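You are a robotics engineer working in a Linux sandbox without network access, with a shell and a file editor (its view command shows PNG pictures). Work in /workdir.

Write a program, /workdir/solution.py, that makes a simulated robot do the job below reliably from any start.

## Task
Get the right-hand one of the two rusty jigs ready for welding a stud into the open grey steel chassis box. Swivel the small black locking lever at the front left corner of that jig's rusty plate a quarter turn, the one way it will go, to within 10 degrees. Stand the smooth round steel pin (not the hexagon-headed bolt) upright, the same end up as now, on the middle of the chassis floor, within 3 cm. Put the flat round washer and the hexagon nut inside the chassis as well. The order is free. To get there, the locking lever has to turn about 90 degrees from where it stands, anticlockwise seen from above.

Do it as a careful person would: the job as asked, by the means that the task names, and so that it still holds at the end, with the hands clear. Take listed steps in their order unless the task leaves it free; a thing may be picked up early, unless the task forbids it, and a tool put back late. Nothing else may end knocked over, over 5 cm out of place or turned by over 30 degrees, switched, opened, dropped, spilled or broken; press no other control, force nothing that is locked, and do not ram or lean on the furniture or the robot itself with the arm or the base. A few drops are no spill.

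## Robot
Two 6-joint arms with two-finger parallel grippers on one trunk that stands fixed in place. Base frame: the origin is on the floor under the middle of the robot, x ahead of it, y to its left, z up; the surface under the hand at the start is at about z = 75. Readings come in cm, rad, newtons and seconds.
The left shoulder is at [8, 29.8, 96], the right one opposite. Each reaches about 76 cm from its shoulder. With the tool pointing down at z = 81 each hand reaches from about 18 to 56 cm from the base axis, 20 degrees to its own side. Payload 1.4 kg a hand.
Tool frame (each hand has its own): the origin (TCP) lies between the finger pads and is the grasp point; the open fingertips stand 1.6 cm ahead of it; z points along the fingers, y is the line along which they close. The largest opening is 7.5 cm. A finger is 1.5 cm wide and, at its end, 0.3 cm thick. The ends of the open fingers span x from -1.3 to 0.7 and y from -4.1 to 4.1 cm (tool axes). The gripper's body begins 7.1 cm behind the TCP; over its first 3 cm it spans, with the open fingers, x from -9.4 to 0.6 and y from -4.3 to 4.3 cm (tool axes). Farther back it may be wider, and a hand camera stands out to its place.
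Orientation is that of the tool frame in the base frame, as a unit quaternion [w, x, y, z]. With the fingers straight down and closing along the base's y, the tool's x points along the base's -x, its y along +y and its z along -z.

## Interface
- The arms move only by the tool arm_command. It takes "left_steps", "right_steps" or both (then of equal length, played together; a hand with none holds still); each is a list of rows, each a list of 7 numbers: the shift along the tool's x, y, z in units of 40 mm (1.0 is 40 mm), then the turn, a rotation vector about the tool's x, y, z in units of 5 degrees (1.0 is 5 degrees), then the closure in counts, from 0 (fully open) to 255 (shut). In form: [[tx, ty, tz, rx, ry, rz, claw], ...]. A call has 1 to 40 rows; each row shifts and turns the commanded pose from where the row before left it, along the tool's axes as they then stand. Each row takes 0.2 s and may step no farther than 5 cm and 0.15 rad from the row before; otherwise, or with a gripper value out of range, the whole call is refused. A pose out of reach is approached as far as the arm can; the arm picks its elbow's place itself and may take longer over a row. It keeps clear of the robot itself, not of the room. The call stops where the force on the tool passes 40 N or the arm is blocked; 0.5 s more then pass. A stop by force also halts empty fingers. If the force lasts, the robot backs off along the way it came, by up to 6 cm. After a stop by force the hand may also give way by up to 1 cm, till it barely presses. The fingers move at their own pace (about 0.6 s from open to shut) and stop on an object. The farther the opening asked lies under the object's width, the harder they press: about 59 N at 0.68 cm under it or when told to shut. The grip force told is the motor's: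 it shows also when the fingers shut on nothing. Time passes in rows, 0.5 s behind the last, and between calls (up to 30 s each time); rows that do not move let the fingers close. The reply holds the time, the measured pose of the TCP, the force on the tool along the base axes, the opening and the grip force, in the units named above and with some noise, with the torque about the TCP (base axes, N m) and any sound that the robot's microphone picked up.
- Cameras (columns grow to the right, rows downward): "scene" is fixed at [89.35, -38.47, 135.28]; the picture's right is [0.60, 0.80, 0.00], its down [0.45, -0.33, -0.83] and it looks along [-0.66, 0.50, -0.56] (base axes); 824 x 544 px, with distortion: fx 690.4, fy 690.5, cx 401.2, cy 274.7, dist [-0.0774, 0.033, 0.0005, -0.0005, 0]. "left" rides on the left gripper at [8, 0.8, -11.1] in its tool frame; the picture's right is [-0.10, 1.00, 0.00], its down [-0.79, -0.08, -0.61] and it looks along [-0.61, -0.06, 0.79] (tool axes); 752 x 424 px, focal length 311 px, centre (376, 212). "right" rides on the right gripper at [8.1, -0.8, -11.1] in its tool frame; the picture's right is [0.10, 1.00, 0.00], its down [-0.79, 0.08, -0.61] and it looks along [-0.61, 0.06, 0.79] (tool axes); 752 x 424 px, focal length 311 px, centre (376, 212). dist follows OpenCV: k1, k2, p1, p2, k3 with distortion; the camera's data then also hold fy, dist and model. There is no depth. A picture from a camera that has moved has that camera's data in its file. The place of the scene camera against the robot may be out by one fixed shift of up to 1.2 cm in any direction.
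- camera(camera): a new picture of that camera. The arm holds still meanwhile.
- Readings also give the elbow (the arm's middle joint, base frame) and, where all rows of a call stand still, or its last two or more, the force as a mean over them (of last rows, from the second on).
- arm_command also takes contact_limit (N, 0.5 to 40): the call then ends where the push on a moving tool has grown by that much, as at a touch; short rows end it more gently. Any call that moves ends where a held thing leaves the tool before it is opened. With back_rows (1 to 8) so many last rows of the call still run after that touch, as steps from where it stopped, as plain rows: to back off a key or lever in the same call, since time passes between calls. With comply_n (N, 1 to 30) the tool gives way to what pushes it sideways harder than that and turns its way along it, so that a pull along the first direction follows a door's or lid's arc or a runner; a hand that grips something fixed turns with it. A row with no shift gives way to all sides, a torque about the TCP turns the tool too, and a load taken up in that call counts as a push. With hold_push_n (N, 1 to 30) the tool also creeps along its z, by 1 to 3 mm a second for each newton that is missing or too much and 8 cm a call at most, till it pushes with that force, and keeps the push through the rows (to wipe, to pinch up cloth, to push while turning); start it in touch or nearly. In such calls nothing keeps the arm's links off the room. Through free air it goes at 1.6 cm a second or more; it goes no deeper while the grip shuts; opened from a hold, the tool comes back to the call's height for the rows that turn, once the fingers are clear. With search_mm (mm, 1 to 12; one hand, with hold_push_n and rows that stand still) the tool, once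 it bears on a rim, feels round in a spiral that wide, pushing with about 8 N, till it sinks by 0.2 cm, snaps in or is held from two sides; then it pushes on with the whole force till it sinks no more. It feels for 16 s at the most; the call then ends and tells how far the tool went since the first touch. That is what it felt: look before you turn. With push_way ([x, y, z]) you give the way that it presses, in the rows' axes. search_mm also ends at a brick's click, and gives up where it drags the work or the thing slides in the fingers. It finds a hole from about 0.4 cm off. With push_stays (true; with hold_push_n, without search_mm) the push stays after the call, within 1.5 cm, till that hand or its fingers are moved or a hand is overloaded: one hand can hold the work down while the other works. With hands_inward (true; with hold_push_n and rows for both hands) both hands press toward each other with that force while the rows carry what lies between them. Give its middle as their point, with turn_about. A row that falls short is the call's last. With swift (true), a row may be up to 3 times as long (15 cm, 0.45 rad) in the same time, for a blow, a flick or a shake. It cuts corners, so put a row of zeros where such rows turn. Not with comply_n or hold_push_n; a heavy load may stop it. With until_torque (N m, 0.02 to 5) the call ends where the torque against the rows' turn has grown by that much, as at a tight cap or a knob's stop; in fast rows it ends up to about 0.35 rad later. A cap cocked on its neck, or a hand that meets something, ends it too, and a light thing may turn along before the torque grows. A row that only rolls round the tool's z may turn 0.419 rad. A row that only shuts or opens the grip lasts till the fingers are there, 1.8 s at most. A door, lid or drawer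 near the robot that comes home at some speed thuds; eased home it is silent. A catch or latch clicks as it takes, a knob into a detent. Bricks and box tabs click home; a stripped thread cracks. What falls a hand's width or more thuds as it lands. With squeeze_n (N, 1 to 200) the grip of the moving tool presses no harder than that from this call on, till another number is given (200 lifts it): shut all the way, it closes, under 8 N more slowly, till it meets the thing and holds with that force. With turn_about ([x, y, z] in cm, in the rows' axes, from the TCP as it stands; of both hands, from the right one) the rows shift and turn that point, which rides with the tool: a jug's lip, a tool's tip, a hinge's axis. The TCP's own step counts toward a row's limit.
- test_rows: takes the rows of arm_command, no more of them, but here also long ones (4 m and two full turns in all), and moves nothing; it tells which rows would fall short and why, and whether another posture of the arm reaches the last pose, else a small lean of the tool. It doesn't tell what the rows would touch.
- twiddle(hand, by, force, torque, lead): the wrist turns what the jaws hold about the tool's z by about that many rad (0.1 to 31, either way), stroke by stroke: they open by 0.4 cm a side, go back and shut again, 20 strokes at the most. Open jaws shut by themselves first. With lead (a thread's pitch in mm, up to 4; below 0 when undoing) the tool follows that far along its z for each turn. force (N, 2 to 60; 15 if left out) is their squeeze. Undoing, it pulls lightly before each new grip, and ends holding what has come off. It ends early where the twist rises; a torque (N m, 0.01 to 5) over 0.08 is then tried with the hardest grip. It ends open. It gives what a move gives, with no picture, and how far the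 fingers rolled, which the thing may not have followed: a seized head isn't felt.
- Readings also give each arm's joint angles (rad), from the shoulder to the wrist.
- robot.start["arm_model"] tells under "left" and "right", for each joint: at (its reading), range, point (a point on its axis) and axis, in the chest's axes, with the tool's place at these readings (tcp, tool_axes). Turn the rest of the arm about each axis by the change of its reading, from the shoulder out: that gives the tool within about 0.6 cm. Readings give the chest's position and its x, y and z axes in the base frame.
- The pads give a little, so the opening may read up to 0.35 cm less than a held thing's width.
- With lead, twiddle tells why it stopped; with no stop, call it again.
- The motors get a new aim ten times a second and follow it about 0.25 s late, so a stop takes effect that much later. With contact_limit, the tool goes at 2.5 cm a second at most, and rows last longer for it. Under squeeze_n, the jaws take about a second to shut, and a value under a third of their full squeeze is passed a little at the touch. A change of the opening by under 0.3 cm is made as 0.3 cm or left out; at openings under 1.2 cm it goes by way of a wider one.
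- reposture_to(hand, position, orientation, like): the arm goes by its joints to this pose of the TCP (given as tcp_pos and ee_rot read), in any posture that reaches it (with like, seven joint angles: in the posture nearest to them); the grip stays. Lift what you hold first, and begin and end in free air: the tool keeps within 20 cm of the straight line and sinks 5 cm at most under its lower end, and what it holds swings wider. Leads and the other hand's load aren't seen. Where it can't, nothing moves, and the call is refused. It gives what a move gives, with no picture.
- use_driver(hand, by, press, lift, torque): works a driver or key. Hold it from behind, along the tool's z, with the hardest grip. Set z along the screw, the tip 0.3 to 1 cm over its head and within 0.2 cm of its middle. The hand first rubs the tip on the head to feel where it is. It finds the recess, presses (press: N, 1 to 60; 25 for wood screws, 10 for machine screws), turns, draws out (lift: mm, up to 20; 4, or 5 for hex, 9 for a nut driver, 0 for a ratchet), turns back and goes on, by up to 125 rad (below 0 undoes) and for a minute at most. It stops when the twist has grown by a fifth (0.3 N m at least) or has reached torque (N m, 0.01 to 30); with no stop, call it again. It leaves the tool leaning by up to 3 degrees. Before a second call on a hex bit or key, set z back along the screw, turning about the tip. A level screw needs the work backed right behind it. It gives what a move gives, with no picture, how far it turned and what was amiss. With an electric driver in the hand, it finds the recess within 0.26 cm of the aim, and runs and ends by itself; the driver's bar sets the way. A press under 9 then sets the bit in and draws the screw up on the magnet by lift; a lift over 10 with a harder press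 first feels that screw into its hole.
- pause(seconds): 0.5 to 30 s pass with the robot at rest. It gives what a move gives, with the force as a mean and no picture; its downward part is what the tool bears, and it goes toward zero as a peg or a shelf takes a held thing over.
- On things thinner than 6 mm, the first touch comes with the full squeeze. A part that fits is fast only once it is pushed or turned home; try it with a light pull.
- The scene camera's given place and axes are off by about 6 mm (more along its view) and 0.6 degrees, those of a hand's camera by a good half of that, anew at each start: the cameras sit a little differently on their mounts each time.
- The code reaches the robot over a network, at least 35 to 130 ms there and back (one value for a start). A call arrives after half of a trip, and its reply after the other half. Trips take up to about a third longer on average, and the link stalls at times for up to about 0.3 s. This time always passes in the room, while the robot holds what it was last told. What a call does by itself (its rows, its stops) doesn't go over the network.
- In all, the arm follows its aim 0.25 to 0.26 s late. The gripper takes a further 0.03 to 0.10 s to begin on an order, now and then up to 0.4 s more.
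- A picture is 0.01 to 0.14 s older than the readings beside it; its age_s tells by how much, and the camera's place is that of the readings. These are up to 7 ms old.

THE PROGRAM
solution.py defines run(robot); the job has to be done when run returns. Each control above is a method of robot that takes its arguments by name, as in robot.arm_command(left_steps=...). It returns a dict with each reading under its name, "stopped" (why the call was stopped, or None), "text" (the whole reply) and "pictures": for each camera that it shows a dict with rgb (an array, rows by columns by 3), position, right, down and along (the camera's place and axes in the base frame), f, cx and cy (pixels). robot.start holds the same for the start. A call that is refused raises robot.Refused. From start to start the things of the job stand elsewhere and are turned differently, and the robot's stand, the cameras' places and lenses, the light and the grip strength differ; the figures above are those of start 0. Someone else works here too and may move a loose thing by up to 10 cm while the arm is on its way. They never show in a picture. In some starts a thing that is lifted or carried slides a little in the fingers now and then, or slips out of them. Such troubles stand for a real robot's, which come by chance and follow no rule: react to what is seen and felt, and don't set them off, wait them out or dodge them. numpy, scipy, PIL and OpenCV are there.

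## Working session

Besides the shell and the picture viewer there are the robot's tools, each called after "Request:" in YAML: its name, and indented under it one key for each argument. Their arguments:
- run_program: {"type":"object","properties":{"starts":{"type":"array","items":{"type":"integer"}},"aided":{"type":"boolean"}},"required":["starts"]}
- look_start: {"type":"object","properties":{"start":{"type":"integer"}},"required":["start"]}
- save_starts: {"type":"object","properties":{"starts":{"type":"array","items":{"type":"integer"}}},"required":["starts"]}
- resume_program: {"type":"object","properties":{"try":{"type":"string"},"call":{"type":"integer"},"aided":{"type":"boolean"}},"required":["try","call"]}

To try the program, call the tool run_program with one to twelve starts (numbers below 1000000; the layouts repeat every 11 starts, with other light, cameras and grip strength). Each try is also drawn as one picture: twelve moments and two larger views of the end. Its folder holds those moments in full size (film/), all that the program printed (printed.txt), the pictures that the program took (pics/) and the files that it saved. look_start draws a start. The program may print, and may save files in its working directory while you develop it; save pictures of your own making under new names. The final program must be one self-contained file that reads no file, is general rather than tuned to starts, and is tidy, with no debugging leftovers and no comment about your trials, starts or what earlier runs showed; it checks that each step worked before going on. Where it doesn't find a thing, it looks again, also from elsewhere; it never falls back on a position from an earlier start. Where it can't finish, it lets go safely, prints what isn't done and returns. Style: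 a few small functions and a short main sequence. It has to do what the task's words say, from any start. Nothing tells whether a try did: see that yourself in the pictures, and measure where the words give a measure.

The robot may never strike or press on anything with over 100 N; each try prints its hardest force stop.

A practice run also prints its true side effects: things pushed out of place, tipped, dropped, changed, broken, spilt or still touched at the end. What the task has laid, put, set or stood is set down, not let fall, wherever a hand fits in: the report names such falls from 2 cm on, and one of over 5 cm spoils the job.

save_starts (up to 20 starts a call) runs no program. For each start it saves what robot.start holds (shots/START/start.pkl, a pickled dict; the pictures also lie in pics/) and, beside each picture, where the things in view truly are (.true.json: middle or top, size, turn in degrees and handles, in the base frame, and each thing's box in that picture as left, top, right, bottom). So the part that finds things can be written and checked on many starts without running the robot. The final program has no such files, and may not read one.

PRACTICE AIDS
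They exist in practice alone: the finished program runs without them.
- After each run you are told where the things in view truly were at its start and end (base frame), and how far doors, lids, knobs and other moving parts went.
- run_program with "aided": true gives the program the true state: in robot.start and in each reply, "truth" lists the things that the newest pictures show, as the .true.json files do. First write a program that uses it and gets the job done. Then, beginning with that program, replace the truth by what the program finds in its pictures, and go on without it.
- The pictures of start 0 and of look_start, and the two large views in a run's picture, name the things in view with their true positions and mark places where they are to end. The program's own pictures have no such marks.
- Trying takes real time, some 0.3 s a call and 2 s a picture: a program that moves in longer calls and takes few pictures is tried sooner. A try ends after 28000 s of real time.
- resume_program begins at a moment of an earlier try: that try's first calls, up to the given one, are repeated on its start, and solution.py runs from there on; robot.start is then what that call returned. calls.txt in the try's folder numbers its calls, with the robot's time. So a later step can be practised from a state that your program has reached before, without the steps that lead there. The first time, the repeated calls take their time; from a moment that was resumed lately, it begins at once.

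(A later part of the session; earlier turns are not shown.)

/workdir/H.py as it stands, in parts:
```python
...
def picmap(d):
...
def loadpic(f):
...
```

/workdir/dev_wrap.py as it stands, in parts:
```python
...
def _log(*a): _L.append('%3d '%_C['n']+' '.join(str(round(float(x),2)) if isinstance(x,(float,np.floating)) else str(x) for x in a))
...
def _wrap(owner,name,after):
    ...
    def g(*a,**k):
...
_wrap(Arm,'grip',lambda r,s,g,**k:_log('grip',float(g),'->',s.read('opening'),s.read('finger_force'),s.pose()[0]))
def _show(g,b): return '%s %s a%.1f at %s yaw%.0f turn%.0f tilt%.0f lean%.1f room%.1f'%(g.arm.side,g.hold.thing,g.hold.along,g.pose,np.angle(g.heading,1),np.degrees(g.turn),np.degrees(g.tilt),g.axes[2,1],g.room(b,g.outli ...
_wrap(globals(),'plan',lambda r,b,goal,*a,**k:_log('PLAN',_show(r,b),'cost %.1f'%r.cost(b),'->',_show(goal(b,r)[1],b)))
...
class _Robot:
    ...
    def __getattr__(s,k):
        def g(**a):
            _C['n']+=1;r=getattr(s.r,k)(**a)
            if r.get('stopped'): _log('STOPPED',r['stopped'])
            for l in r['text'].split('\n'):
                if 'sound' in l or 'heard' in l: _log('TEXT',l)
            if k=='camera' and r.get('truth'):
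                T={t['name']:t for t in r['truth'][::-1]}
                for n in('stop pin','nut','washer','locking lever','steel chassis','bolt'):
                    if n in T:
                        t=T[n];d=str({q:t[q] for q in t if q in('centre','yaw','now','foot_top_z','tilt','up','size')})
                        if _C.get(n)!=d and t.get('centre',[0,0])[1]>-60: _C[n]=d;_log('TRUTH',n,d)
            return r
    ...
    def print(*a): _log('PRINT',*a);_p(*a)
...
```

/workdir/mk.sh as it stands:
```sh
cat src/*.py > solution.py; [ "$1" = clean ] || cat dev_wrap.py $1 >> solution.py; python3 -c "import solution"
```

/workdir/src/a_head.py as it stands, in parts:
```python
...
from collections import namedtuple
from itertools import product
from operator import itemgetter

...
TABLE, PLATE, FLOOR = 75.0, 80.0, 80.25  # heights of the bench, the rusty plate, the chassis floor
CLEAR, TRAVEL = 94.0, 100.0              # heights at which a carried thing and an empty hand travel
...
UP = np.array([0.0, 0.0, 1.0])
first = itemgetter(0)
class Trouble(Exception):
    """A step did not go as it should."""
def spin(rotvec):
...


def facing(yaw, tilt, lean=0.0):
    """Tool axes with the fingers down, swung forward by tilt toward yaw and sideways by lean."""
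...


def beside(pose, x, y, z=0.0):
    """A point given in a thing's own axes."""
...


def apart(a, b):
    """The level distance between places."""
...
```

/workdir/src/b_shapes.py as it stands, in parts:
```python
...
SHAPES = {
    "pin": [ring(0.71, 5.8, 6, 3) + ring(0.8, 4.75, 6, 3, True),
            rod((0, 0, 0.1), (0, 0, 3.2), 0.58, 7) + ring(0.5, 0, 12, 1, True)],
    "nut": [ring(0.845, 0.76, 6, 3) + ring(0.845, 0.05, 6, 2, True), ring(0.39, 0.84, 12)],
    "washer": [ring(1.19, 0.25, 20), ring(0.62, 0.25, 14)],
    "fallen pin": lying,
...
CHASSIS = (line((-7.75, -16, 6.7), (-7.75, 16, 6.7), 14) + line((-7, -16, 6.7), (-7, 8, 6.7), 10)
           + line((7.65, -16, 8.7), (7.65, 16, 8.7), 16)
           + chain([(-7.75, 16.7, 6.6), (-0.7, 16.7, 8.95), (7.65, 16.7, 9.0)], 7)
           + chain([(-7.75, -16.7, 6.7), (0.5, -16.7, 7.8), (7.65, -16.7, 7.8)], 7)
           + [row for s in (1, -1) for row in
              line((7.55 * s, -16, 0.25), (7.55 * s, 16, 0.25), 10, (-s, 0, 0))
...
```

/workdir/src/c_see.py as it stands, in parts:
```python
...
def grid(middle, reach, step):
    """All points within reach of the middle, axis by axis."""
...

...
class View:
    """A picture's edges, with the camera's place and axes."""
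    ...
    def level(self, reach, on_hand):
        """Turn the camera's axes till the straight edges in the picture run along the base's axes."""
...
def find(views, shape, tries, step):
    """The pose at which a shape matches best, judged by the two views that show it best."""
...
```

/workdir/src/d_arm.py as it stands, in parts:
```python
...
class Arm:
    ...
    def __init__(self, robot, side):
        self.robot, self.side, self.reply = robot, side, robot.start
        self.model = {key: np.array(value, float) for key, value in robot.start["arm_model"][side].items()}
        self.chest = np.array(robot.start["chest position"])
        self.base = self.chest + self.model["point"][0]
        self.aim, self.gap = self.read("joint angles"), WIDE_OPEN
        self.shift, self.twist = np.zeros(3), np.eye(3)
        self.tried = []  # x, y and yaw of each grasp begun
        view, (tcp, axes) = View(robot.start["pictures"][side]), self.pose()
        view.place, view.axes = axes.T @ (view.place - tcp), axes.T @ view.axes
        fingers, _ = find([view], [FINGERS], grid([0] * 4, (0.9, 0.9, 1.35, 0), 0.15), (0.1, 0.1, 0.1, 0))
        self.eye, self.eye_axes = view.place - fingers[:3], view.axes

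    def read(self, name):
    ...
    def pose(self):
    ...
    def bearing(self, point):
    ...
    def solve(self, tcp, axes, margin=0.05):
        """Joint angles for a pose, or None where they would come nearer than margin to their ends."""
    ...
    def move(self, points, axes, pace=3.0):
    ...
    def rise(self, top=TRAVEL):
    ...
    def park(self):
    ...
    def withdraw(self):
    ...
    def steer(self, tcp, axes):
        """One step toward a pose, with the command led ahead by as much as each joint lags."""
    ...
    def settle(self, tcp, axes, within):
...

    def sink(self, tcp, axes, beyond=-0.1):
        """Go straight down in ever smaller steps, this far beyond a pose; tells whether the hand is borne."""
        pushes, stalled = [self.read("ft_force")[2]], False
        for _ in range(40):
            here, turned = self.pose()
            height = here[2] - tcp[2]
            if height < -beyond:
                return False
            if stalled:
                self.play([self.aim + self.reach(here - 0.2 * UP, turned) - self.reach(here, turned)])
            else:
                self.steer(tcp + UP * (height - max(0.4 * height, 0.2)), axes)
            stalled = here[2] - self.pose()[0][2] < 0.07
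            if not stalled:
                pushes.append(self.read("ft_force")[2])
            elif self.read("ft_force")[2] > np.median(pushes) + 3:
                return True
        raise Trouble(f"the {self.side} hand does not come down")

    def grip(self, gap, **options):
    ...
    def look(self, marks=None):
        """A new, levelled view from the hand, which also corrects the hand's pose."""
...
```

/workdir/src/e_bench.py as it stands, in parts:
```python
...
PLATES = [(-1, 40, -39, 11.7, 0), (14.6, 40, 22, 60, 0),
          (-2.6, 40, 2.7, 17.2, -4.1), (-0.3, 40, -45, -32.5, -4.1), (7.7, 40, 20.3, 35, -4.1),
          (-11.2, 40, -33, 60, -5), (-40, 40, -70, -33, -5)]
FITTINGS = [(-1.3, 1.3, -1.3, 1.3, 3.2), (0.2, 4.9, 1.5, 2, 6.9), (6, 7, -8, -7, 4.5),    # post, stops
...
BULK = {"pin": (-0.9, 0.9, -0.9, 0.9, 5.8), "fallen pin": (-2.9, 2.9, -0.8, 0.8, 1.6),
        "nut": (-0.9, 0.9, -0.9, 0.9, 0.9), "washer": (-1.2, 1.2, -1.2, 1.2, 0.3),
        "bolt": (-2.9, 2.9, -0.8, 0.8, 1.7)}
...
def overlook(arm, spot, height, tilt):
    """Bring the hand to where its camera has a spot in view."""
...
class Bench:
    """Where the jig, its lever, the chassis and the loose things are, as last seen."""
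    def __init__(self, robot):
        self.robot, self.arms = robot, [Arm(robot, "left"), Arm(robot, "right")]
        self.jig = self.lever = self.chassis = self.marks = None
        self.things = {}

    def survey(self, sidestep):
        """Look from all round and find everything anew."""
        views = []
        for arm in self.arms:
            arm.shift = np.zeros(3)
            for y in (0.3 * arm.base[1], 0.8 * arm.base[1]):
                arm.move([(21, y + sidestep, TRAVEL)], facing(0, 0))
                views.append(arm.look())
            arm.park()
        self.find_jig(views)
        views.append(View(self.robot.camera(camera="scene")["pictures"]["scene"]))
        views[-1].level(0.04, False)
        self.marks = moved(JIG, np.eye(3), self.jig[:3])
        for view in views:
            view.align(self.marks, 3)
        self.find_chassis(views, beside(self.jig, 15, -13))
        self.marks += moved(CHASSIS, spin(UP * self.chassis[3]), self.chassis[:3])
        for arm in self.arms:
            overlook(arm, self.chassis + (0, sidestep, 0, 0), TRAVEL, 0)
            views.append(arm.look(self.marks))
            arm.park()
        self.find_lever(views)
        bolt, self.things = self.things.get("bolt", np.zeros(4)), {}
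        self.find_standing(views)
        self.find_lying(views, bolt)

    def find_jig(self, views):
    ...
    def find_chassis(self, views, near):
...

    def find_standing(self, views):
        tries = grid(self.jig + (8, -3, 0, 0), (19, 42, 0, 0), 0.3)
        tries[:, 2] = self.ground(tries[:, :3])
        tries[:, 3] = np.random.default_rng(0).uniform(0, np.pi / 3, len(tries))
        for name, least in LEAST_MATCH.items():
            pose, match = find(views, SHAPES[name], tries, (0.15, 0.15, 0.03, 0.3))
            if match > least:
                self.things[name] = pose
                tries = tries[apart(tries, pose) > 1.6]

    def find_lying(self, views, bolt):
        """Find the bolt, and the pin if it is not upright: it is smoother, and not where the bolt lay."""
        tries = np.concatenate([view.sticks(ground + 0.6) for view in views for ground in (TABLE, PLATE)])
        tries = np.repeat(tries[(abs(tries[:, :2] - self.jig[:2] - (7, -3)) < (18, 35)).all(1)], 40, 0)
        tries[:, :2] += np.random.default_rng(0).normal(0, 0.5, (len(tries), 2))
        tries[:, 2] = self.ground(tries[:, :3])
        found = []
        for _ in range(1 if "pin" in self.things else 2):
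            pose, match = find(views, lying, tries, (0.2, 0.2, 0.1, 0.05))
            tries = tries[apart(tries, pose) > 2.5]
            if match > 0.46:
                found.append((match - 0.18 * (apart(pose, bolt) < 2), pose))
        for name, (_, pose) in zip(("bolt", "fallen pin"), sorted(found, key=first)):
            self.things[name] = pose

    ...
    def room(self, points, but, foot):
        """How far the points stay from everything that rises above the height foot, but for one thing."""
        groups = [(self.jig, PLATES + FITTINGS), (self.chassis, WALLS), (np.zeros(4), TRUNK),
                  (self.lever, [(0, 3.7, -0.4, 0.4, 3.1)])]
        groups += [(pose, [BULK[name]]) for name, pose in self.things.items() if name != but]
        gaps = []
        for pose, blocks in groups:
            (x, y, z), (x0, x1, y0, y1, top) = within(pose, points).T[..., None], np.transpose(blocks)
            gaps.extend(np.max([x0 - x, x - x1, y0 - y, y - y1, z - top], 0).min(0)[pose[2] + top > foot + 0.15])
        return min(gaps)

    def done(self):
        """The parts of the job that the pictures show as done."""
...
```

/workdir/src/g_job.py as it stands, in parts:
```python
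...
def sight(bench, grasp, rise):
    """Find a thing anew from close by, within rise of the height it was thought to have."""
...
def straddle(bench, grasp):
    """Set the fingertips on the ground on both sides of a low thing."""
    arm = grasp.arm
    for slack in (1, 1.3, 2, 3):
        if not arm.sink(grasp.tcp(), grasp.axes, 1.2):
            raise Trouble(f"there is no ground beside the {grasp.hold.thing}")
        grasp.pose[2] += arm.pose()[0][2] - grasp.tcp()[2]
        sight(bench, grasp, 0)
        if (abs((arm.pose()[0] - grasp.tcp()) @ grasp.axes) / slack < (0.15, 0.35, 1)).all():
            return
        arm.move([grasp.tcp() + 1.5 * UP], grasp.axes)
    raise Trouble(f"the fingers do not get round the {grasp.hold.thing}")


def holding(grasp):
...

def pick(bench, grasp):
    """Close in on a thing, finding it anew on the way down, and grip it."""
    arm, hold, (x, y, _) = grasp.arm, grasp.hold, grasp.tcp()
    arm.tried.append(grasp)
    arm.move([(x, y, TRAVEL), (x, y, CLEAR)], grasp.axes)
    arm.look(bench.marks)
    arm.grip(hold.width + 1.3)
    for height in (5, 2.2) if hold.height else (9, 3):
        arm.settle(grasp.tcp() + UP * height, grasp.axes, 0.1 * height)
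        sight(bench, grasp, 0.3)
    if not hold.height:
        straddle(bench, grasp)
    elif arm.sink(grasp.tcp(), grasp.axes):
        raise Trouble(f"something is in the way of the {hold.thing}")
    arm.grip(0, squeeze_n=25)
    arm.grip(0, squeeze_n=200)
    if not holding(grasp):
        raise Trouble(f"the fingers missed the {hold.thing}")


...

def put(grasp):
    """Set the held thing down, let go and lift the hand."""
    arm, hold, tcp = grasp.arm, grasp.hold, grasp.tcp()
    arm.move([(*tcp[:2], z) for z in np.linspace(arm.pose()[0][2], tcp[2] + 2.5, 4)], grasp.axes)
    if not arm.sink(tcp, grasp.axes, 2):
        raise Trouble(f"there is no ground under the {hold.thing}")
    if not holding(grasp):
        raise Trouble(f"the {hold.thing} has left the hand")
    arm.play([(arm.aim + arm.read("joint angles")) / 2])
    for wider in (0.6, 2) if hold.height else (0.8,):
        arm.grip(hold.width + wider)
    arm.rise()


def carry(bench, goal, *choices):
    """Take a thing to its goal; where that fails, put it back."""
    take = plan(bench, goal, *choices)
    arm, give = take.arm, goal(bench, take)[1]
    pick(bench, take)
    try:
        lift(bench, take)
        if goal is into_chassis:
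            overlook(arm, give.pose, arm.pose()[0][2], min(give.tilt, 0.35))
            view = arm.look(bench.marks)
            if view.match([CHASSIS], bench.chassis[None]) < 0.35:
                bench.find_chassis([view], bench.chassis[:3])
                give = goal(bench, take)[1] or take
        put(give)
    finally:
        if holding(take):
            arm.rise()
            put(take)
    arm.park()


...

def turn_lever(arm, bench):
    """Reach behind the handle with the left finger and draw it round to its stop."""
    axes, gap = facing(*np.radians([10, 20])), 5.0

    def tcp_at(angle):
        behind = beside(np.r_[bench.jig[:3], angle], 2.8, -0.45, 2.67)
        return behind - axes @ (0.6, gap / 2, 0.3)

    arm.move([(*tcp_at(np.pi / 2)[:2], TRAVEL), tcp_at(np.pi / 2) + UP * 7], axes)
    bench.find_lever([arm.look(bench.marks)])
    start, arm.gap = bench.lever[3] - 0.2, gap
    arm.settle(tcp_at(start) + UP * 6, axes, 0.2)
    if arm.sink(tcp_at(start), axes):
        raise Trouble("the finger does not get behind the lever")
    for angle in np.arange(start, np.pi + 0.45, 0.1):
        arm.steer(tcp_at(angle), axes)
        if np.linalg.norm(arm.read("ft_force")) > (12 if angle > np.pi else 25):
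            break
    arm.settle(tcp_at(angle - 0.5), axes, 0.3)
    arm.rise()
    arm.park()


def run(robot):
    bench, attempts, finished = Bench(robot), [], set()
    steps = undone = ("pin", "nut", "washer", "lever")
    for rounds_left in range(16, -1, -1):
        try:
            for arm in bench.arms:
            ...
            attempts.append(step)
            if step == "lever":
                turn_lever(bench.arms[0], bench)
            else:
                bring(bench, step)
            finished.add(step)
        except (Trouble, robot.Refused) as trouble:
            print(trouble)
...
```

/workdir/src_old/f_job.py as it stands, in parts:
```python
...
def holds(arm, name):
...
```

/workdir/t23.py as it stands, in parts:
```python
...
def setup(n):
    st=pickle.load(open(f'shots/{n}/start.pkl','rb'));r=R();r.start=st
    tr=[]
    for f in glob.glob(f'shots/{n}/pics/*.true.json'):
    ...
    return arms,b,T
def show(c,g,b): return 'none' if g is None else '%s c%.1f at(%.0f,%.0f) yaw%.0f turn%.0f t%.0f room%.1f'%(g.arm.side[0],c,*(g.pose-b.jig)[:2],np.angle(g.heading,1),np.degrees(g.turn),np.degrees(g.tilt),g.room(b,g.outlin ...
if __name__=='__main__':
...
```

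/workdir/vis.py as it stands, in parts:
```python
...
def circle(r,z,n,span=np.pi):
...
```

Request:
run_program:
  starts: [2]
  aided: true

```text
start 2: the program ran to its end; ended at 18 s after 12 calls; force stops 0; side effects: none; picture: runs/019_start2/film.png
truly, at the start (base frame, cm): locking lever middle [34.8, 13.1, 82.6], turned to 0.0 degrees (shut 0.0, open 90.0); stop pin middle [28.5, -8.9, 77.9], turned -62.0 degrees; steel chassis middle [49.5, -1.5, 84.6], turned -90.0 degrees; washer middle [39.1, 31.0, 75.1], turned 103.0 degrees; nut middle [27.4, -2.9, 75.4], turned 147.0 degrees; right swing clamp arm middle [47.6, -22.4, 90.5], turned to 0.0 degrees (shut 0.0, open 90.0); right swing clamp rod middle [51.6, -22.4, 87.3], slid to 0.0 (shut 0.0, open 1.2); air tube offcut middle [44.2, -38.8, 75.3], turned -90.0 degrees; start box lead middle [26.5, -31.0, 74.4]; steel strip middle [55.4, -36.7, 75.1], turned -72.0 degrees; red start button middle [51.1, -49.2, 82.8], slid to -0.0 (shut 0.0, open 0.4); bolt middle [28.0, -15.7, 75.9], turned -90.0 degrees; start button box middle [50.4, -48.5, 78.9], turned -48.0 degrees; left swing clamp arm middle [48.5, 20.0, 91.7], turned to 0.0 degrees (shut 0.0, open 90.0); left swing clamp rod middle [46.2, 20.0, 87.5], slid to 0.0 (shut 0.0, open 3.0); hammer middle [47.8, -72.0, 76.5], turned -105.0 degrees
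truly, at the end (base frame, cm): locking lever middle [34.8, 13.1, 82.6], turned to 0.0 degrees (shut 0.0, open 90.0); stop pin middle [28.5, -8.9, 77.9], turned -62.0 degrees; steel chassis middle [49.5, -1.5, 84.6], turned -90.0 degrees; washer middle [39.1, 31.0, 75.1], turned 103.0 degrees; nut middle [27.4, -2.9, 75.4], turned 147.0 degrees; right swing clamp arm middle [47.6, -22.4, 90.5], turned to 0.0 degrees (shut 0.0, open 90.0); right swing clamp rod middle [51.6, -22.4, 87.3], slid to 0.0 (shut 0.0, open 1.2); left swing clamp rod middle [46.2, 20.0, 87.5], slid to 0.0 (shut 0.0, open 3.0); left swing clamp arm middle [48.5, 20.0, 91.7], turned to 0.0 degrees (shut 0.0, open 90.0); bolt middle [28.0, -15.7, 75.9], turned -90.0 degrees; foot switch middle [33.6, 54.6, 79.3], turned -90.0 degrees; pedal lead middle [25.6, 38.9, 66.1]; start box lead middle [26.5, -31.0, 74.4]; air tube offcut middle [44.2, -38.8, 75.3], turned -90.0 degrees; steel strip middle [55.4, -36.7, 75.1], turned -72.0 degrees; rear jig near clamp rod middle [52.9, 52.1, 88.3], slid to 0.0 (shut 0.0, open 2.5)
truly, parts that move: locking lever turns from 0 (shut) to 90 (open) degrees: 0 at the start, 0 to 0 on the way, 0 at the end; right swing clamp arm turns from 0 (shut) to 90 (open) degrees: 0 at the start, 0 to 0 on the way, 0 at the end; right swing clamp rod slides from 0 (shut) to 12 (open) mm: 0 at the start, 0 to 0 on the way, 0 at the end; red start button slides from 0 (shut) to 4 (open) mm: -0 at the start, -0 to -0 on the way, -0 at the end; left swing clamp arm turns from 0 (shut) to 90 (open) degrees: 0 at the start, 0 to 0 on the way, 0 at the end; left swing clamp rod slides from 0 (shut) to 30 (open) mm: 0 at the start, 0 to 0 on the way, 0 at the end; rear jig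 near clamp rod slides from 0 (shut) to 25 (open) mm: 0 at the start, 0 to 0 on the way, 0 at the end
0 every row is in reach
40 right hand would fall short: row 13, 14, 15, 16, 17, 18, 19, 20, 21, 22, 23, 24, 25, 26, 27, 28, 29, 30, 31, 32, 33, 34, 35, 36, 37 (row 13: the arm would meet the robot's body; short by 0.7 cm and 0.0 rad; no clear posture reaches the last pose from here)
55 right hand would fall short: row 17, 18, 19, 20, 21, 22, 23, 24, 25, 26, 27, 28, 29, 30, 31, 32, 33, 34, 35, 36, 37 (row 17: the arm would meet the robot's body; short by 0.8 cm and 0.0 rad; no clear posture reaches the last pose from here)
x right hand would fall short: row 1, 2, 3, 4, 5, 6, 7, 8 (row 1: joint 4 at its end (1 is at the shoulder); short by 3.6 cm and 0.105 rad; another posture of the arm reaches the last pose)
```

```bash
cd /workdir && python3 - <<'E'
from H import *
d='runs/019_start2';M=picmap(d);v=View(loadpic(list(M.values())[-1]));v.level(.04,False)
tcp,ax=pickle.load(open(d+'/pose.pkl','rb'))
im=cv2.resize(v.rgb[...,::-1],None,fx=2,fy=2,interpolation=cv2.INTER_CUBIC);im=np.uint8(255*(im/255)**.6)
def pr(P):
    q=(tcp+np.array(P,float)@ax.T-v.place)@v.axes@v.lens.T;return q[:,:2]/q[:,2:]*2
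G=[(x,0,z) for x in range(-12,13,4) for z in range(-20,1,4)]
for p in pr(G): cv2.circle(im,tuple(p.astype(int)),2,(0,255,255),-1)
for p in pr([(8.1,-.8,-11.1),(0,3.75,1.6),(0,-3.75,1.6)]): cv2.circle(im,tuple(p.astype(int)),3,(0,0,255),-1)
P=pr(G);a=np.maximum(P.min(0)-60,0).astype(int);b=(P.max(0)+60).astype(int);cv2.imwrite('v/a.png',im[a[1]:b[1],a[0]:b[0]]);print(ax.T@(v.place-tcp))
E
```

```text
[-50.37 -35.36 -40.23]
```

View /workdir/v/a.png

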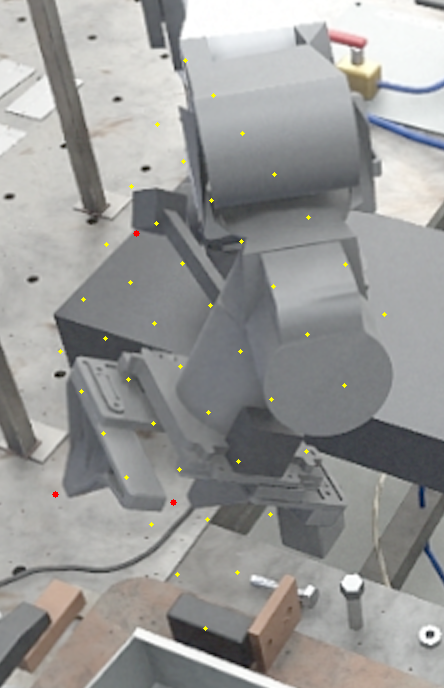

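```bash
cd /workdir && cat > src/f_plan.py <<'E'
# ---- Planning

# A way to hold a thing: its width there, how far along its x, the fingertips' height above its foot,
# how far the thing rises above them and, where shut fingers serve as a hook, how far behind it they go.
Hold = namedtuple("Hold", "thing width along height depth behind", defaults=[0])
UPRIGHT = {"pin": Hold("pin", 1.6, 0, 4.2, 1.6), "nut": Hold("nut", 1.6, 0, 0, 0.8),
           "washer": Hold("washer", 2.4, 0, 0, 0.3)}
BY_CAP = Hold("fallen pin", 1.6, 2.35, 0, 1.6)
BY_SHANK = [Hold("fallen pin", 1.15, along, 0, 1.2) for along in (0, -1.2, -2.4)]
BACKHAND, RIGHTING = np.radians([-30, 87])  # the tilt at a lying pin's cap, and the swing that rights it
TILTS, ALL_ROUND = np.radians(np.arange(-10, 41, 5)), np.radians(np.arange(0, 360, 5))
LENGTHWISE = np.radians([-30, -15, 0, 15, 30, 150, 165, 180, 195, 210])

# A finger along the tool's z: how far back its x reaches, and its thickness.
FINGER = [(1.6, -0.6, 0.3), (0.8, -1.2, 0.5), (0, -1.8, 0.7), (-1.5, -2.9, 1), (-2.4, -3.6, 1.3),
          (-3.3, -4.3, 1.6), (-4.8, -6.3, 2.3), (-6.3, -9.4, 2.3)]
PAD = np.array([(x, 0, z) for z in np.linspace(-1.4, 1.6, 31) for x in np.arange(0.6, 0.67 * z - 1.75, -0.1)])
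BODY = np.r_[grid((-4.4, 0, -7.1), (5, 4.5, 0), 1.1), grid((-5, 0, -15.7), (7, 3.5, 3.5), 3.5)]
CAMERA = [(4.5, 0, -11)] + [(8.9 + 1.8 * np.cos(a), y, 1.8 * np.sin(a) - 12.3)
                            for a in ALL_ROUND[::9] for y in (-2, 0, 2)]


@cache
def hand(gap):
    """Points all over the hand, in the tool's axes."""
    fingers = [(x, side * (gap / 2 + out), z) for z, back, thick in FINGER
               for x in np.linspace(back, 0.6, 6) for out in (0, thick) for side in (1, -1)]
    return np.r_[BODY, CAMERA, fingers, [(0, 0, 1.6)]]


class Grasp:
    """How an arm's hand stands at a thing: turned against it, swung forward by tilt and sideways by lean."""

    def __init__(self, arm, hold, pose, turn, tilt, lean=0.0):
        self.arm, self.hold, self.pose, self.turn, self.tilt, self.lean = arm, hold, pose, turn, tilt, lean
        self.axes = facing(pose[3] + turn, tilt, lean)
        self.gap = hold.width + 1.3 if hold.width else 0
        self.roll = np.arccos(np.cos(pose[3] + turn - arm.bearing(pose)))

    def tcp(self):
        pad = PAD @ self.axes.T
        tip = pad[:, 2].min() - abs(np.sin(self.lean)) * (self.gap / 2 + 0.3)
        x, y, _ = pad[pad[:, 2] < tip + self.hold.depth].mean(0)
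        return beside(self.pose, self.hold.along, 0, self.hold.height) - (x - self.hold.behind, y, tip)

    def room(self, bench, points):
        return bench.room(points, self.hold.thing, self.pose[2])

    def hand_points(self):
        return self.tcp() + hand(self.gap) @ self.axes.T

    def room_after(self, bench, way):
        """The room that the hand and the thing have when both are shifted."""
        x0, x1, y0, y1, _ = BULK[self.hold.thing]
        thing = [beside(self.pose, x, y, 0.5) for x in (x0, 0, x1) for y in (y0, y1)]
        return self.room(bench, np.r_[self.hand_points(), thing] + way)

    def cost(self, bench):
        """Low where the hand has room, an easy posture and a free view, and has not tried the like before."""
        arm, thing = self.arm, self.hold.thing
        cost = 4 * np.exp(-2 * self.room(bench, self.hand_points())) + 0.02 * apart(self.pose, arm.base)
        cost += abs(self.tilt) + 2 * abs(self.lean) + 0.3 * self.roll
        if self.pose is bench.things.get(thing):
            sightline = np.linspace(self.pose[:3] + UP, self.tcp() + 3 * UP + self.axes @ arm.eye, 20)
            cost += self.room(bench, sightline[4:]) < 0
            cost += 0.6 * abs(np.sin(3 * self.turn)) * (0 < self.hold.width < 2) - 0.7 * self.hold.behind
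            cost += sum(np.exp(-apart(self.pose, old.pose) ** 2 / 4 - 3 * ((self.axes - old.axes) ** 2).sum())
                        for old in arm.tried)
        return cost

    def in_reach(self):
        return all(self.arm.solve(self.tcp() + UP * z, self.axes, 0.1) is not None for z in (0, 2))


def ranked(bench, *choices):
    """The possible grasps with these arms, holds, poses, turns, tilts and leans: (cost, grasp), best first."""
    grasps = [grasp for grasp in starmap(Grasp, product(*choices)) if grasp.roll < 1.95]
    costed = sorted(((grasp.cost(bench), grasp) for grasp in grasps), key=first)
    return ((cost, grasp) for cost, grasp in costed if cost < 8 and grasp.in_reach())


def best(bench, *choices):
    return next(ranked(bench, *choices), (np.inf, None))


def into_chassis(bench, take):
    """The best grasp to set a thing down with: the pin upright in the middle, the others clear of it."""
    if "pin" in take.hold.thing:
        hold, places, tilt = UPRIGHT["pin"], [(0, 0)], take.tilt + RIGHTING * (take.hold is BY_CAP)
    else:
        hold, places, tilt = take.hold, [(-2.5, y) for y in (-11, -7, 7, 11)], np.clip(take.tilt, 0.15, 0.35)
    spots = [np.r_[beside(bench.chassis, x, y, FLOOR - PLATE), 0] for x, y in places]
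    return best(bench, [take.arm], [hold], spots, ALL_ROUND, [tilt])


def into_the_open(bench, take):
    """The best grasp to lay the fallen pin down with, where a hand has room to take it by its cap."""
    spots = [bench.jig + (-7, y, TABLE - PLATE, way * np.pi / 2) for y in range(-30, 24, 3) for way in (1, -1)]
    ways = [(np.inf, None)]
    for later, again in ranked(bench, bench.arms, [BY_CAP], spots, [0], [BACKHAND]):
        cost, give = best(bench, [take.arm], [take.hold], [again.pose], [np.pi * (take.turn > 1)], [take.tilt])
        ways.append((cost + later + 1, give))
    return min(ways, key=first)


def carries(bench, goal, holds, turns, tilts, leans=(0,)):
    """For each arm and tilt, the best way to take a thing to a goal: (cost, grasp, goal)."""
    for arm, tilt in product(bench.arms, tilts):
        cost, take = best(bench, [arm], holds, [bench.things[holds[0].thing]], turns, [tilt], leans)
        if take:
            yield cost + goal(bench, take)[0], take, goal


def plan(bench, name):
    """The best next move with a thing: a grasp and its goal, or a hook, which has none."""
    if name == "pin" and "fallen pin" in bench.things:
        name = "fallen pin"
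        ways = [*carries(bench, into_chassis, [BY_CAP], [0], BACKHAND + np.radians([-5, 0, 5])),
                *carries(bench, into_the_open, BY_SHANK, LENGTHWISE, TILTS[::2], (-0.4, -0.2, 0, 0.2, 0.4))]
    elif name in bench.things:
        ways = [*carries(bench, into_chassis, [UPRIGHT[name]], ALL_ROUND, TILTS if name == "pin" else TILTS[:-2])]
    else:
        raise Trouble(f"the {name} is not to be seen")
    pose = bench.things[name]
    x, y, z, _ = pose - bench.jig
    if name != "pin" and x > -4.5 and -39 < y < 12 and z < -2:
        hooks = [Hold(name, 0, 0, 0, 0.5, behind) for behind in (-0.5, BULK[name][3] + 0.8)]
        cost, hook = best(bench, bench.arms, hooks, [pose], LENGTHWISE + np.pi / 2 - pose[3], TILTS[:7:2],
                          np.linspace(-0.8, 0.8, 11))
        ways.append((cost + (7 if "pin" in name else 3), hook, None))
    _, grasp, goal = min(ways + [(np.inf, None, None)], key=first)
    if not grasp:
        raise Trouble(f"neither hand can get at the {name}")
    return grasp, goal


E
python3 - <<'E'
s=open('src/a_head.py').read()
s=s.replace('from itertools import product\n','from functools import cache\nfrom itertools import product, starmap\n')
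open('src/a_head.py','w').write(s)
s=open('src/d_arm.py').read()
s=s.replace('View(robot.start["pictures"][side])','View(robot.camera(camera=side)["pictures"][side])')
open('src/d_arm.py','w').write(s)
s=open('src/e_bench.py').read()
s=s.replace('''(7.7, 40, 20.3, 35, -4.1),
          (-11.2, 40, -33, 60, -5), (-40, 40, -70, -33, -5)]''','''(7.7, 40, 20.3, 35, -4.1)]''')
s=s.replace('''        self.things = {}

''','''        self.things, self.last_seen = {}, {}

''')
s=s.replace('''        bolt, self.things = self.things.get("bolt", np.zeros(4)), {}
        self.find_standing(views)
        self.find_lying(views, bolt)
''','''        self.things = {}
        self.find_standing(views)
        self.find_lying(views)
''')
s=s.replace('''            pose, match = find(views, SHAPES[name], tries, (0.15, 0.15, 0.03, 0.3))
            if match > least:
                self.things[name] = pose
''','''            pose, match = find(views, SHAPES[name], tries, step)
            if match > least:
                self.last_seen[name] = pose
            elif name in self.last_seen and name != "pin":
                pose, match = find(views, SHAPES[name], tries[apart(tries, self.last_seen[name]) < 11], step)
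                match += 0.1
            if match > least:
                self.things[name] = pose
''')
s=s.replace('''    def find_standing(self, views):
        tries = grid(self.jig + (8, -3, 0, 0), (19, 42, 0, 0), 0.3)
''','''    def find_standing(self, views):
        """Find the washer, the nut and the upright pin; near its last place, a fainter match will do."""
        tries, step = grid(self.jig + (8, -3, 0, 0), (19, 42, 0, 0), 0.3), (0.15, 0.15, 0.03, 0.3)
''')
s=s.replace('def find_lying(self, views, bolt):','def find_lying(self, views):')
s=s.replace('''        found = []
''','''        found, bolt = [], self.last_seen.get("bolt", np.zeros(4))
''').replace('''key=first)):
            self.things[name] = pose''','''key=first)):
            self.things[name] = self.last_seen[name] = pose''')
open('src/e_bench.py','w').write(s)

s=open('src/g_job.py').read()
a=s.index('def pick(');b=s.index('def put(')
s=s[:a]+'''def approach(bench, grasp):
    """Close in on a thing, finding it anew on the way down."""
    arm, (x, y, _) = grasp.arm, grasp.tcp()
    arm.tried.append(grasp)
    arm.move([(x, y, TRAVEL), (x, y, CLEAR)], grasp.axes)
    arm.look(bench.marks)
    arm.grip(grasp.gap)
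    for height in (5, 2.2) if grasp.hold.height else (9, 3):
        arm.settle(grasp.above(height), grasp.axes, 0.1 * height)
        sight(bench, grasp, 0.3)


def pick(bench, grasp):
    arm, hold = grasp.arm, grasp.hold
    if not hold.height:
        straddle(bench, grasp)
    elif arm.sink(grasp.tcp(), grasp.axes):
        raise Trouble(f"something is in the way of the {hold.thing}")
    arm.grip(0, squeeze_n=25)
    arm.grip(0, squeeze_n=200)
    if not holding(grasp):
        raise Trouble(f"the fingers missed the {hold.thing}")


def lift(bench, grasp):
    """Raise the held thing, first drawing it out from under whatever overhangs it."""
    arm = grasp.arm
    aside = max(grid(0.8 * UP, (4, 4, 0), 0.5),
                key=lambda way: min(grasp.room_after(bench, way), 0.5) - 0.2 * np.linalg.norm(way[:2]))
    if aside[:2].any():
        arm.move([arm.pose()[0] + aside], grasp.axes, 1.0)
        grasp.pose[:2] += aside[:2]
    arm.rise(TRAVEL if "pin" in grasp.hold.thing else CLEAR + 1.6)


'''+s[b:]
a=s.index('def carry(');b=s.index('def turn_lever(')
s=s[:a]+'''def carry(bench, take, goal):
    """Take a thing to its goal; where that fails, put it back."""
    arm, give = take.arm, goal(bench, take)[1]
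    pick(bench, take)
    try:
        lift(bench, take)
        if goal is into_chassis:
            overlook(arm, give.pose, arm.pose()[0][2], min(give.tilt, 0.35))
            view = arm.look(bench.marks)
            if view.match([CHASSIS], bench.chassis[None]) < 0.35:
                bench.find_chassis([view], bench.chassis[:3])
                give = goal(bench, take)[1] or take
        put(give)
    finally:
        if holding(take):
            arm.rise()
            put(take)


def rake(bench, hook):
    """Set the shut fingers down behind a thing and draw it away from the plate's edge."""
    arm, ways = hook.arm, np.outer(np.arange(0.5, hook.pose[0] - bench.jig[0] + 7.5, 0.5), (-1, 0, 0))
    while len(ways) > 4 and hook.room_after(bench, ways[-1]) < 0:
        ways = ways[:-1]
    arm.sink(hook.tcp(), hook.axes, 1.2)
    for point in arm.pose()[0] + ways:
        arm.steer(point, hook.axes)
    arm.rise()


def bring(bench, name):
    """Take a thing into the chassis, or else to where there is room for that; tells whether it is in."""
    grasp, goal = plan(bench, name)
    approach(bench, grasp)
    if goal:
        carry(bench, grasp, goal)
    else:
        rake(bench, grasp)
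    return goal is into_chassis


'''+s[b:]
s=s.replace('''def turn_lever(arm, bench):''','def turn_lever(bench):').replace('''    axes, gap = facing(*np.radians([10, 20])), 5.0''','''    arm, axes, gap = bench.arms[0], facing(*np.radians([10, 20])), 5.0''')
s=s.replace('''    arm.rise()
    arm.park()
''','''    return angle > np.pi - 0.2
''')
s=s.replace('''            if step == "lever":
                turn_lever(bench.arms[0], bench)
            else:
                bring(bench, step)
            finished.add(step)
''','''            if turn_lever(bench) if step == "lever" else bring(bench, step):
                finished.add(step)
''')
open('src/g_job.py','w').write(s)
E
grep -n "def room" -A14 src/e_bench.py | head -3
```

```text
124:    def room(self, points, but, foot):
125-        """How far the points stay from everything that rises above the height foot, but for one thing."""
126-        groups = [(self.jig, PLATES + FITTINGS), (self.chassis, WALLS), (np.zeros(4), TRUNK),
```

```bash
cd /workdir && python3 - <<'E'
s=open('src/e_bench.py').read()
s=s.replace('''    def room(self, points, but, foot):
        """How far the points stay from everything that rises above the height foot, but for one thing."""''','''    def room(self, points, but, foot, underneath):
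        """How far the points stay from all that rises above the height foot, but for one thing.

        The space under the rusty plate counts as free only with underneath.
        """''')
s=s.replace('''            gaps.extend(np.max([x0 - x, x - x1, y0 - y, y - y1, z - top], 0).min(0)[pose[2] + top > foot + 0.15])''','''            below = [np.minimum(top, 0) - 1.4 - z] * underneath
            each = np.max([x0 - x, x - x1, y0 - y, y - y1, z - top, *below], 0).min(0)
            gaps.extend(each[pose[2] + top > foot + 0.15])''')
open('src/e_bench.py','w').write(s)
s=open('src/f_plan.py').read()
s=s.replace('''        return bench.room(points, self.hold.thing, self.pose[2])
''','''        return bench.room(points, self.hold.thing, self.pose[2], self.gap == 0)
''')
s=s.replace('''    def room(self, bench''','''    def above(self, height):
        return self.tcp() + UP * height + self.slant * min(height, 4.5)

    def room(self, bench''')
s=s.replace('''        self.roll = ''','''        self.slant = spin(UP * (pose[3] + turn)) @ (0, -np.tan(lean), 0)
        self.roll = ''')
s=s.replace("self.tcp() + 3 * UP + self.axes @ arm.eye","self.above(3) + self.axes @ arm.eye")
open('src/f_plan.py','w').write(s)
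s=open('src/d_arm.py').read()
s=s.replace("def sink(self, tcp, axes, beyond=-0.1):","def sink(self, tcp, axes, beyond=-0.1, slant=0):").replace("Go straight down in ever","Go down in ever").replace("self.steer(tcp + UP * (height - max","self.steer(tcp + (UP + slant) * (height - max")
open('src/d_arm.py','w').write(s)
s=open('src/g_job.py').read()
s=s.replace("arm.sink(grasp.tcp(), grasp.axes, 1.2)","arm.sink(grasp.tcp(), grasp.axes, 1.2, grasp.slant)").replace("[grasp.tcp() + 1.5 * UP]","[grasp.above(1.5)]").replace("grasp.arm, grasp.tcp()\n    arm.tried","grasp.arm, grasp.above(9)\n    arm.tried")
s=s.replace('''    arm.sink(hook.tcp(), hook.axes, 1.2)
    for point in arm.pose()[0] + ways:
        arm.steer(point, hook.axes)
    arm.rise()
''','''    try:
        arm.sink(hook.tcp(), hook.axes, 1.2, hook.slant)
        for point in arm.pose()[0] + ways:
            arm.steer(point, hook.axes)
    finally:
        arm.move([hook.above(4.5)], hook.axes)
''')
open('src/g_job.py','w').write(s)
s=open('dev_wrap.py').read()
a=s.index("def _show");b=s.index('_J=[]')
s=s[:a]+'''def _show(g,b): return '%s %s a%.1f b%.1f at %s yaw%.0f turn%.0f tilt%.0f lean%.1f room%.1f'%(g.arm.side,g.hold.thing,g.hold.along,g.hold.behind,g.pose-b.jig,np.angle(np.exp(1j*(g.pose[3]+g.turn)),1),np.degrees(g.turn),np.degrees(g.tilt),g.lean,g.room(b,g.hand_points()))
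_wrap(globals(),'plan',lambda r,b,*a,**k:_log('PLAN',_show(r[0],b),'cost %.1f'%r[0].cost(b),'->',r[1] and _show(r[1](b,r[0])[1],b)))
'''+s[b:]
s=s.replace("if 'sound' in l or 'heard' in l:","if 'sound' in l or 'heard' in l or 'reach' in l or 'short' in l:")
open('dev_wrap.py','w').write(s)
s=open('t23.py').read()
s=s.replace("r.start=st\n","r.start=st;r.camera=lambda camera:st\n")
s=s[:s.index("def show")]+'''def show(c,g,b): return 'none' if g is None else '%s c%.1f at(%.0f,%.0f) yaw%.0f t%.0f room%.1f'%(g.arm.side[0],c,*(g.pose-b.jig)[:2],np.angle(np.exp(1j*(g.pose[3]+g.turn)),1),np.degrees(g.tilt),g.room(b,g.hand_points()))
if __name__=='__main__':
  for n in (0,1,2,3,4,6,7,8,9,10):
    arms,b,T=setup(n)
    for name in ('pin','nut','washer'):
        if name not in b.things: continue
        t0=time.time();t,goal=plan(b,name);c,g=into_chassis(b,t) if goal else (0,None)
        print(n,name,show(t.cost(b),t,b),'->',show(c,g,b),'%.0fs'%(time.time()-t0))
        if g: b.things[name]=g.pose
'''
open('t23.py','w').write(s)
E
cat > t25.py <<'E'
from t23 import *
import H
from multiprocessing import Pool
H.into_chassis=lambda b,t:(1.4,None)
def job(n):
    arms,b,T=setup(n);b.things={};out=['layout %d'%n]
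    ys=(-28,-25,-22.5,-16,-11,-8,-5,-1,5,10)
    out.append('x\\y   '+''.join('%-12.0f'%y for y in ys))
    for x in (0,-.9,-2,-3,-4,-6,-10.3):
        row='%5.1f '%x
        for y in ys:
            q=b.jig+(x,y,0,.6);q[2]=75.9 if (x>-2.6 and 2.7<y<17.2) else 75;b.things['nut']=q
            try: g,goal=plan(b,'nut');row+='%-12s'%('%.0f/%.1f/%s'%(g.cost(b),max(0,g.room(b,g.hand_points())),'%.0f'%np.degrees(g.tilt) if goal else 'HP'[int(g.hold.behind<0)]+'%.0f'%abs(np.degrees(g.lean))))
            except Trouble: row+='-           '
        out.append(row)
    return '\n'.join(out)
with Pool(2) as P:
    for o in P.map(job,(2,10)): print(o)
E
sh mk.sh; time python3 t25.py
```

```text
layout 2
x\y   -28         -25         -22         -16         -11         -8          -5          -1          5           10          
  0.0 4/0.9/P46   5/0.5/P46   4/0.7/P46   4/0.9/P46   5/0.8/P46   -           5/0.8/P46   4/0.6/P46   4/0.9/P46   4/0.9/P46   
 -0.9 3/1.1/P37   4/0.6/P37   4/0.6/P28   3/1.3/P37   4/0.8/P28   -           4/0.7/P28   3/1.0/P37   3/0.7/P28   3/0.8/P28   
 -2.0 2/1.5/P18   3/1.1/P37   3/0.6/H46   2/1.4/P18   3/1.6/P37   -           3/1.4/P37   3/1.6/P28   2/0.7/H46   2/1.2/P18   
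 -3.0 3/0.8/-5    3/1.2/P28   2/0.6/H28   3/0.6/-5    2/0.9/H37   -           2/0.7/H37   2/0.9/H37   3/0.5/P9    3/0.5/P9    
 -4.0 2/1.2/-5    3/1.1/-5    3/1.1/-5    2/1.0/-5    1/1.5/H37   7/0.0/H46   1/1.2/H37   2/1.0/-5    2/1.4/P9    3/0.3/15    
 -6.0 1/1.4/5     2/1.4/0     2/1.4/0     1/1.2/10    2/1.0/0     6/0.0/5     3/0.7/30    2/1.4/0     2/1.4/0     1/1.1/10    
-10.3 1/3.2/0     1/3.2/0     1/3.2/0     1/2.9/0     1/1.2/0     -           1/1.1/0     1/3.2/0     1/2.5/0     1/3.8/0     
layout 10
x\y   -28         -25         -22         -16         -11         -8          -5          -1          5           10          
  0.0 6/0.1/P28   -           8/0.0/P37   6/0.1/P28   7/0.1/P28   -           7/0.1/P37   6/0.1/P37   4/0.4/P37   4/0.4/P37   
 -0.9 4/0.8/P28   5/0.2/P28   3/0.6/P28   3/0.8/P28   4/0.8/P28   -           4/0.7/P28   4/0.5/P28   3/0.7/P28   3/0.8/P28   
 -2.0 3/1.2/P18   4/0.4/P28   3/0.5/P9    2/1.4/P18   4/0.6/P28   -           4/0.8/P18   3/1.5/P28   2/1.5/P28   2/1.2/P18   
 -3.0 2/0.7/H28   3/0.7/P18   2/0.6/H28   2/0.7/H28   3/0.7/H28   -           3/0.6/H28   2/1.5/P18   3/0.5/P9    3/0.5/P9    
 -4.0 1/1.2/H18   3/0.9/P18   1/0.6/H18   1/1.2/H18   2/0.8/H28   -           2/0.8/H28   1/1.4/H28   2/1.4/P9    2/1.1/P0    
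 -6.0 1/1.3/0     4/0.1/20    1/1.2/-10   1/1.2/10    1/1.0/0     8/0.0/-5    3/0.7/30    2/0.9/25    1/1.1/0     1/1.1/10    
-10.3 3/0.5/-5    4/0.5/-5    1/0.9/-10   3/0.9/-10   5/0.1/-10   -           -           5/0.1/-10   2/0.9/-10   2/0.7/-10   
real	1m36.249s
user	3m0.447s
sys	0m0.219s
```

```bash
cd /workdir && cat > x4.py <<'E'

def _run(robot):
    b=Bench(robot);b.last_seen['nut']=np.array([27.5,-2.6,75,0])
    for i in range(4):
        try:
            for a in b.arms: a.withdraw()
            b.survey(4*np.sin(1.4*(i+1)))
            if 'nut' in b.done(): break
            bring(b,'nut')
        except Trouble as t: print(t)
E
sh mk.sh x4.py
```

```text
(no output)
```

Request:
resume_program:
  try: "018_start112"
  call: 128
  aided: true

```text
start 112: the program ran to its end; ended at 602 s after 122 calls; force stops 0; side effects: none; picture: runs/020_start112/film.png
truly, at the start (base frame, cm): locking lever middle [34.8, 13.1, 82.6], turned to 0.0 degrees (shut 0.0, open 90.0); stop pin middle [28.5, -8.9, 77.9], turned -62.0 degrees; steel chassis middle [49.5, -1.5, 84.6], turned -90.0 degrees; washer middle [39.1, 31.0, 75.1], turned 103.0 degrees; nut middle [27.4, -2.9, 75.4], turned 147.0 degrees; right swing clamp arm middle [47.6, -22.4, 90.5], turned to 0.0 degrees (shut 0.0, open 90.0); right swing clamp rod middle [51.6, -22.4, 87.3], slid to 0.0 (shut 0.0, open 1.2); air tube offcut middle [44.2, -38.8, 75.3], turned -90.0 degrees; start box lead middle [26.5, -31.0, 74.4]; steel strip middle [55.4, -36.7, 75.1], turned -72.0 degrees; bolt middle [28.0, -15.7, 75.9], turned -90.0 degrees; red start button middle [51.1, -49.2, 82.8], slid to -0.0 (shut 0.0, open 0.4); start button box middle [50.4, -48.5, 78.9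], turned -48.0 degrees; foot switch middle [33.6, 54.6, 79.3], turned -90.0 degrees; rear jig near clamp arm middle [52.9, 54.4, 92.7], turned to 0.0 degrees (shut 0.0, open 90.0); rear jig near clamp rod middle [52.9, 52.1, 88.3], slid to 0.0 (shut 0.0, open 2.5)
truly, at the end (base frame, cm): locking lever middle [34.8, 13.1, 82.6], turned to 0.0 degrees (shut 0.0, open 90.0); stop pin middle [49.8, -1.2, 83.1], turned -147.0 degrees; steel chassis middle [49.5, -1.5, 84.6], turned -90.0 degrees; washer middle [39.1, 31.0, 75.1], turned 103.0 degrees; nut middle [34.1, -10.1, 75.4], turned 153.0 degrees; start box lead middle [26.5, -31.0, 74.4]; bolt middle [28.0, -15.7, 75.9], turned -90.0 degrees; right swing clamp arm middle [47.6, -22.4, 90.5], turned to 0.0 degrees (shut 0.0, open 90.0); left swing clamp rod middle [46.2, 20.0, 87.5], slid to 0.0 (shut 0.0, open 3.0); left swing clamp arm middle [48.5, 20.0, 91.7], turned to 0.0 degrees (shut 0.0, open 90.0); foot switch middle [33.6, 54.6, 79.3], turned -90.0 degrees; pedal lead middle [25.6, 38.9, 66.1]; right swing clamp rod middle [51.6, -22.4, 87.3], slid to 0.0 (shut 0.0, open 1.2); air tube offcut middle [44.2, -38.8, 75.3], turned -90.0 degrees; red start button middle [51.1, -49.2, 82.8], slid to -0.0 (shut 0.0, open 0.4); earth lead middle [25.9, 4.1, 67.6]
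truly, parts that move: locking lever turns from 0 (shut) to 90 (open) degrees: 0 at the start, 0 to 0 on the way, 0 at the end; right swing clamp arm turns from 0 (shut) to 90 (open) degrees: 0 at the start, 0 to 0 on the way, 0 at the end; right swing clamp rod slides from 0 (shut) to 12 (open) mm: 0 at the start, 0 to 0 on the way, 0 at the end; red start button slides from 0 (shut) to 4 (open) mm: -0 at the start, -0 to -0 on the way, -0 at the end; rear jig near clamp arm turns from 0 (shut) to 90 (open) degrees: 0 at the start, 0 to 0 on the way, 0 at the end; rear jig near clamp rod slides from 0 (shut) to 25 (open) mm: 0 at the start, 0 to 0 on the way, 0 at the end; left swing clamp rod slides from 0 (shut) to 30 (open) mm: 0 at the start, 0 to 0 on the way, 0 at the end; left swing clamp arm turns from 0 (shut) to 90 (open) degrees: 0 at the start, 0 to 0 on the way, 0 at the end
the nut is not to be seen
the nut is not to be seen
the nut is not to be seen
```

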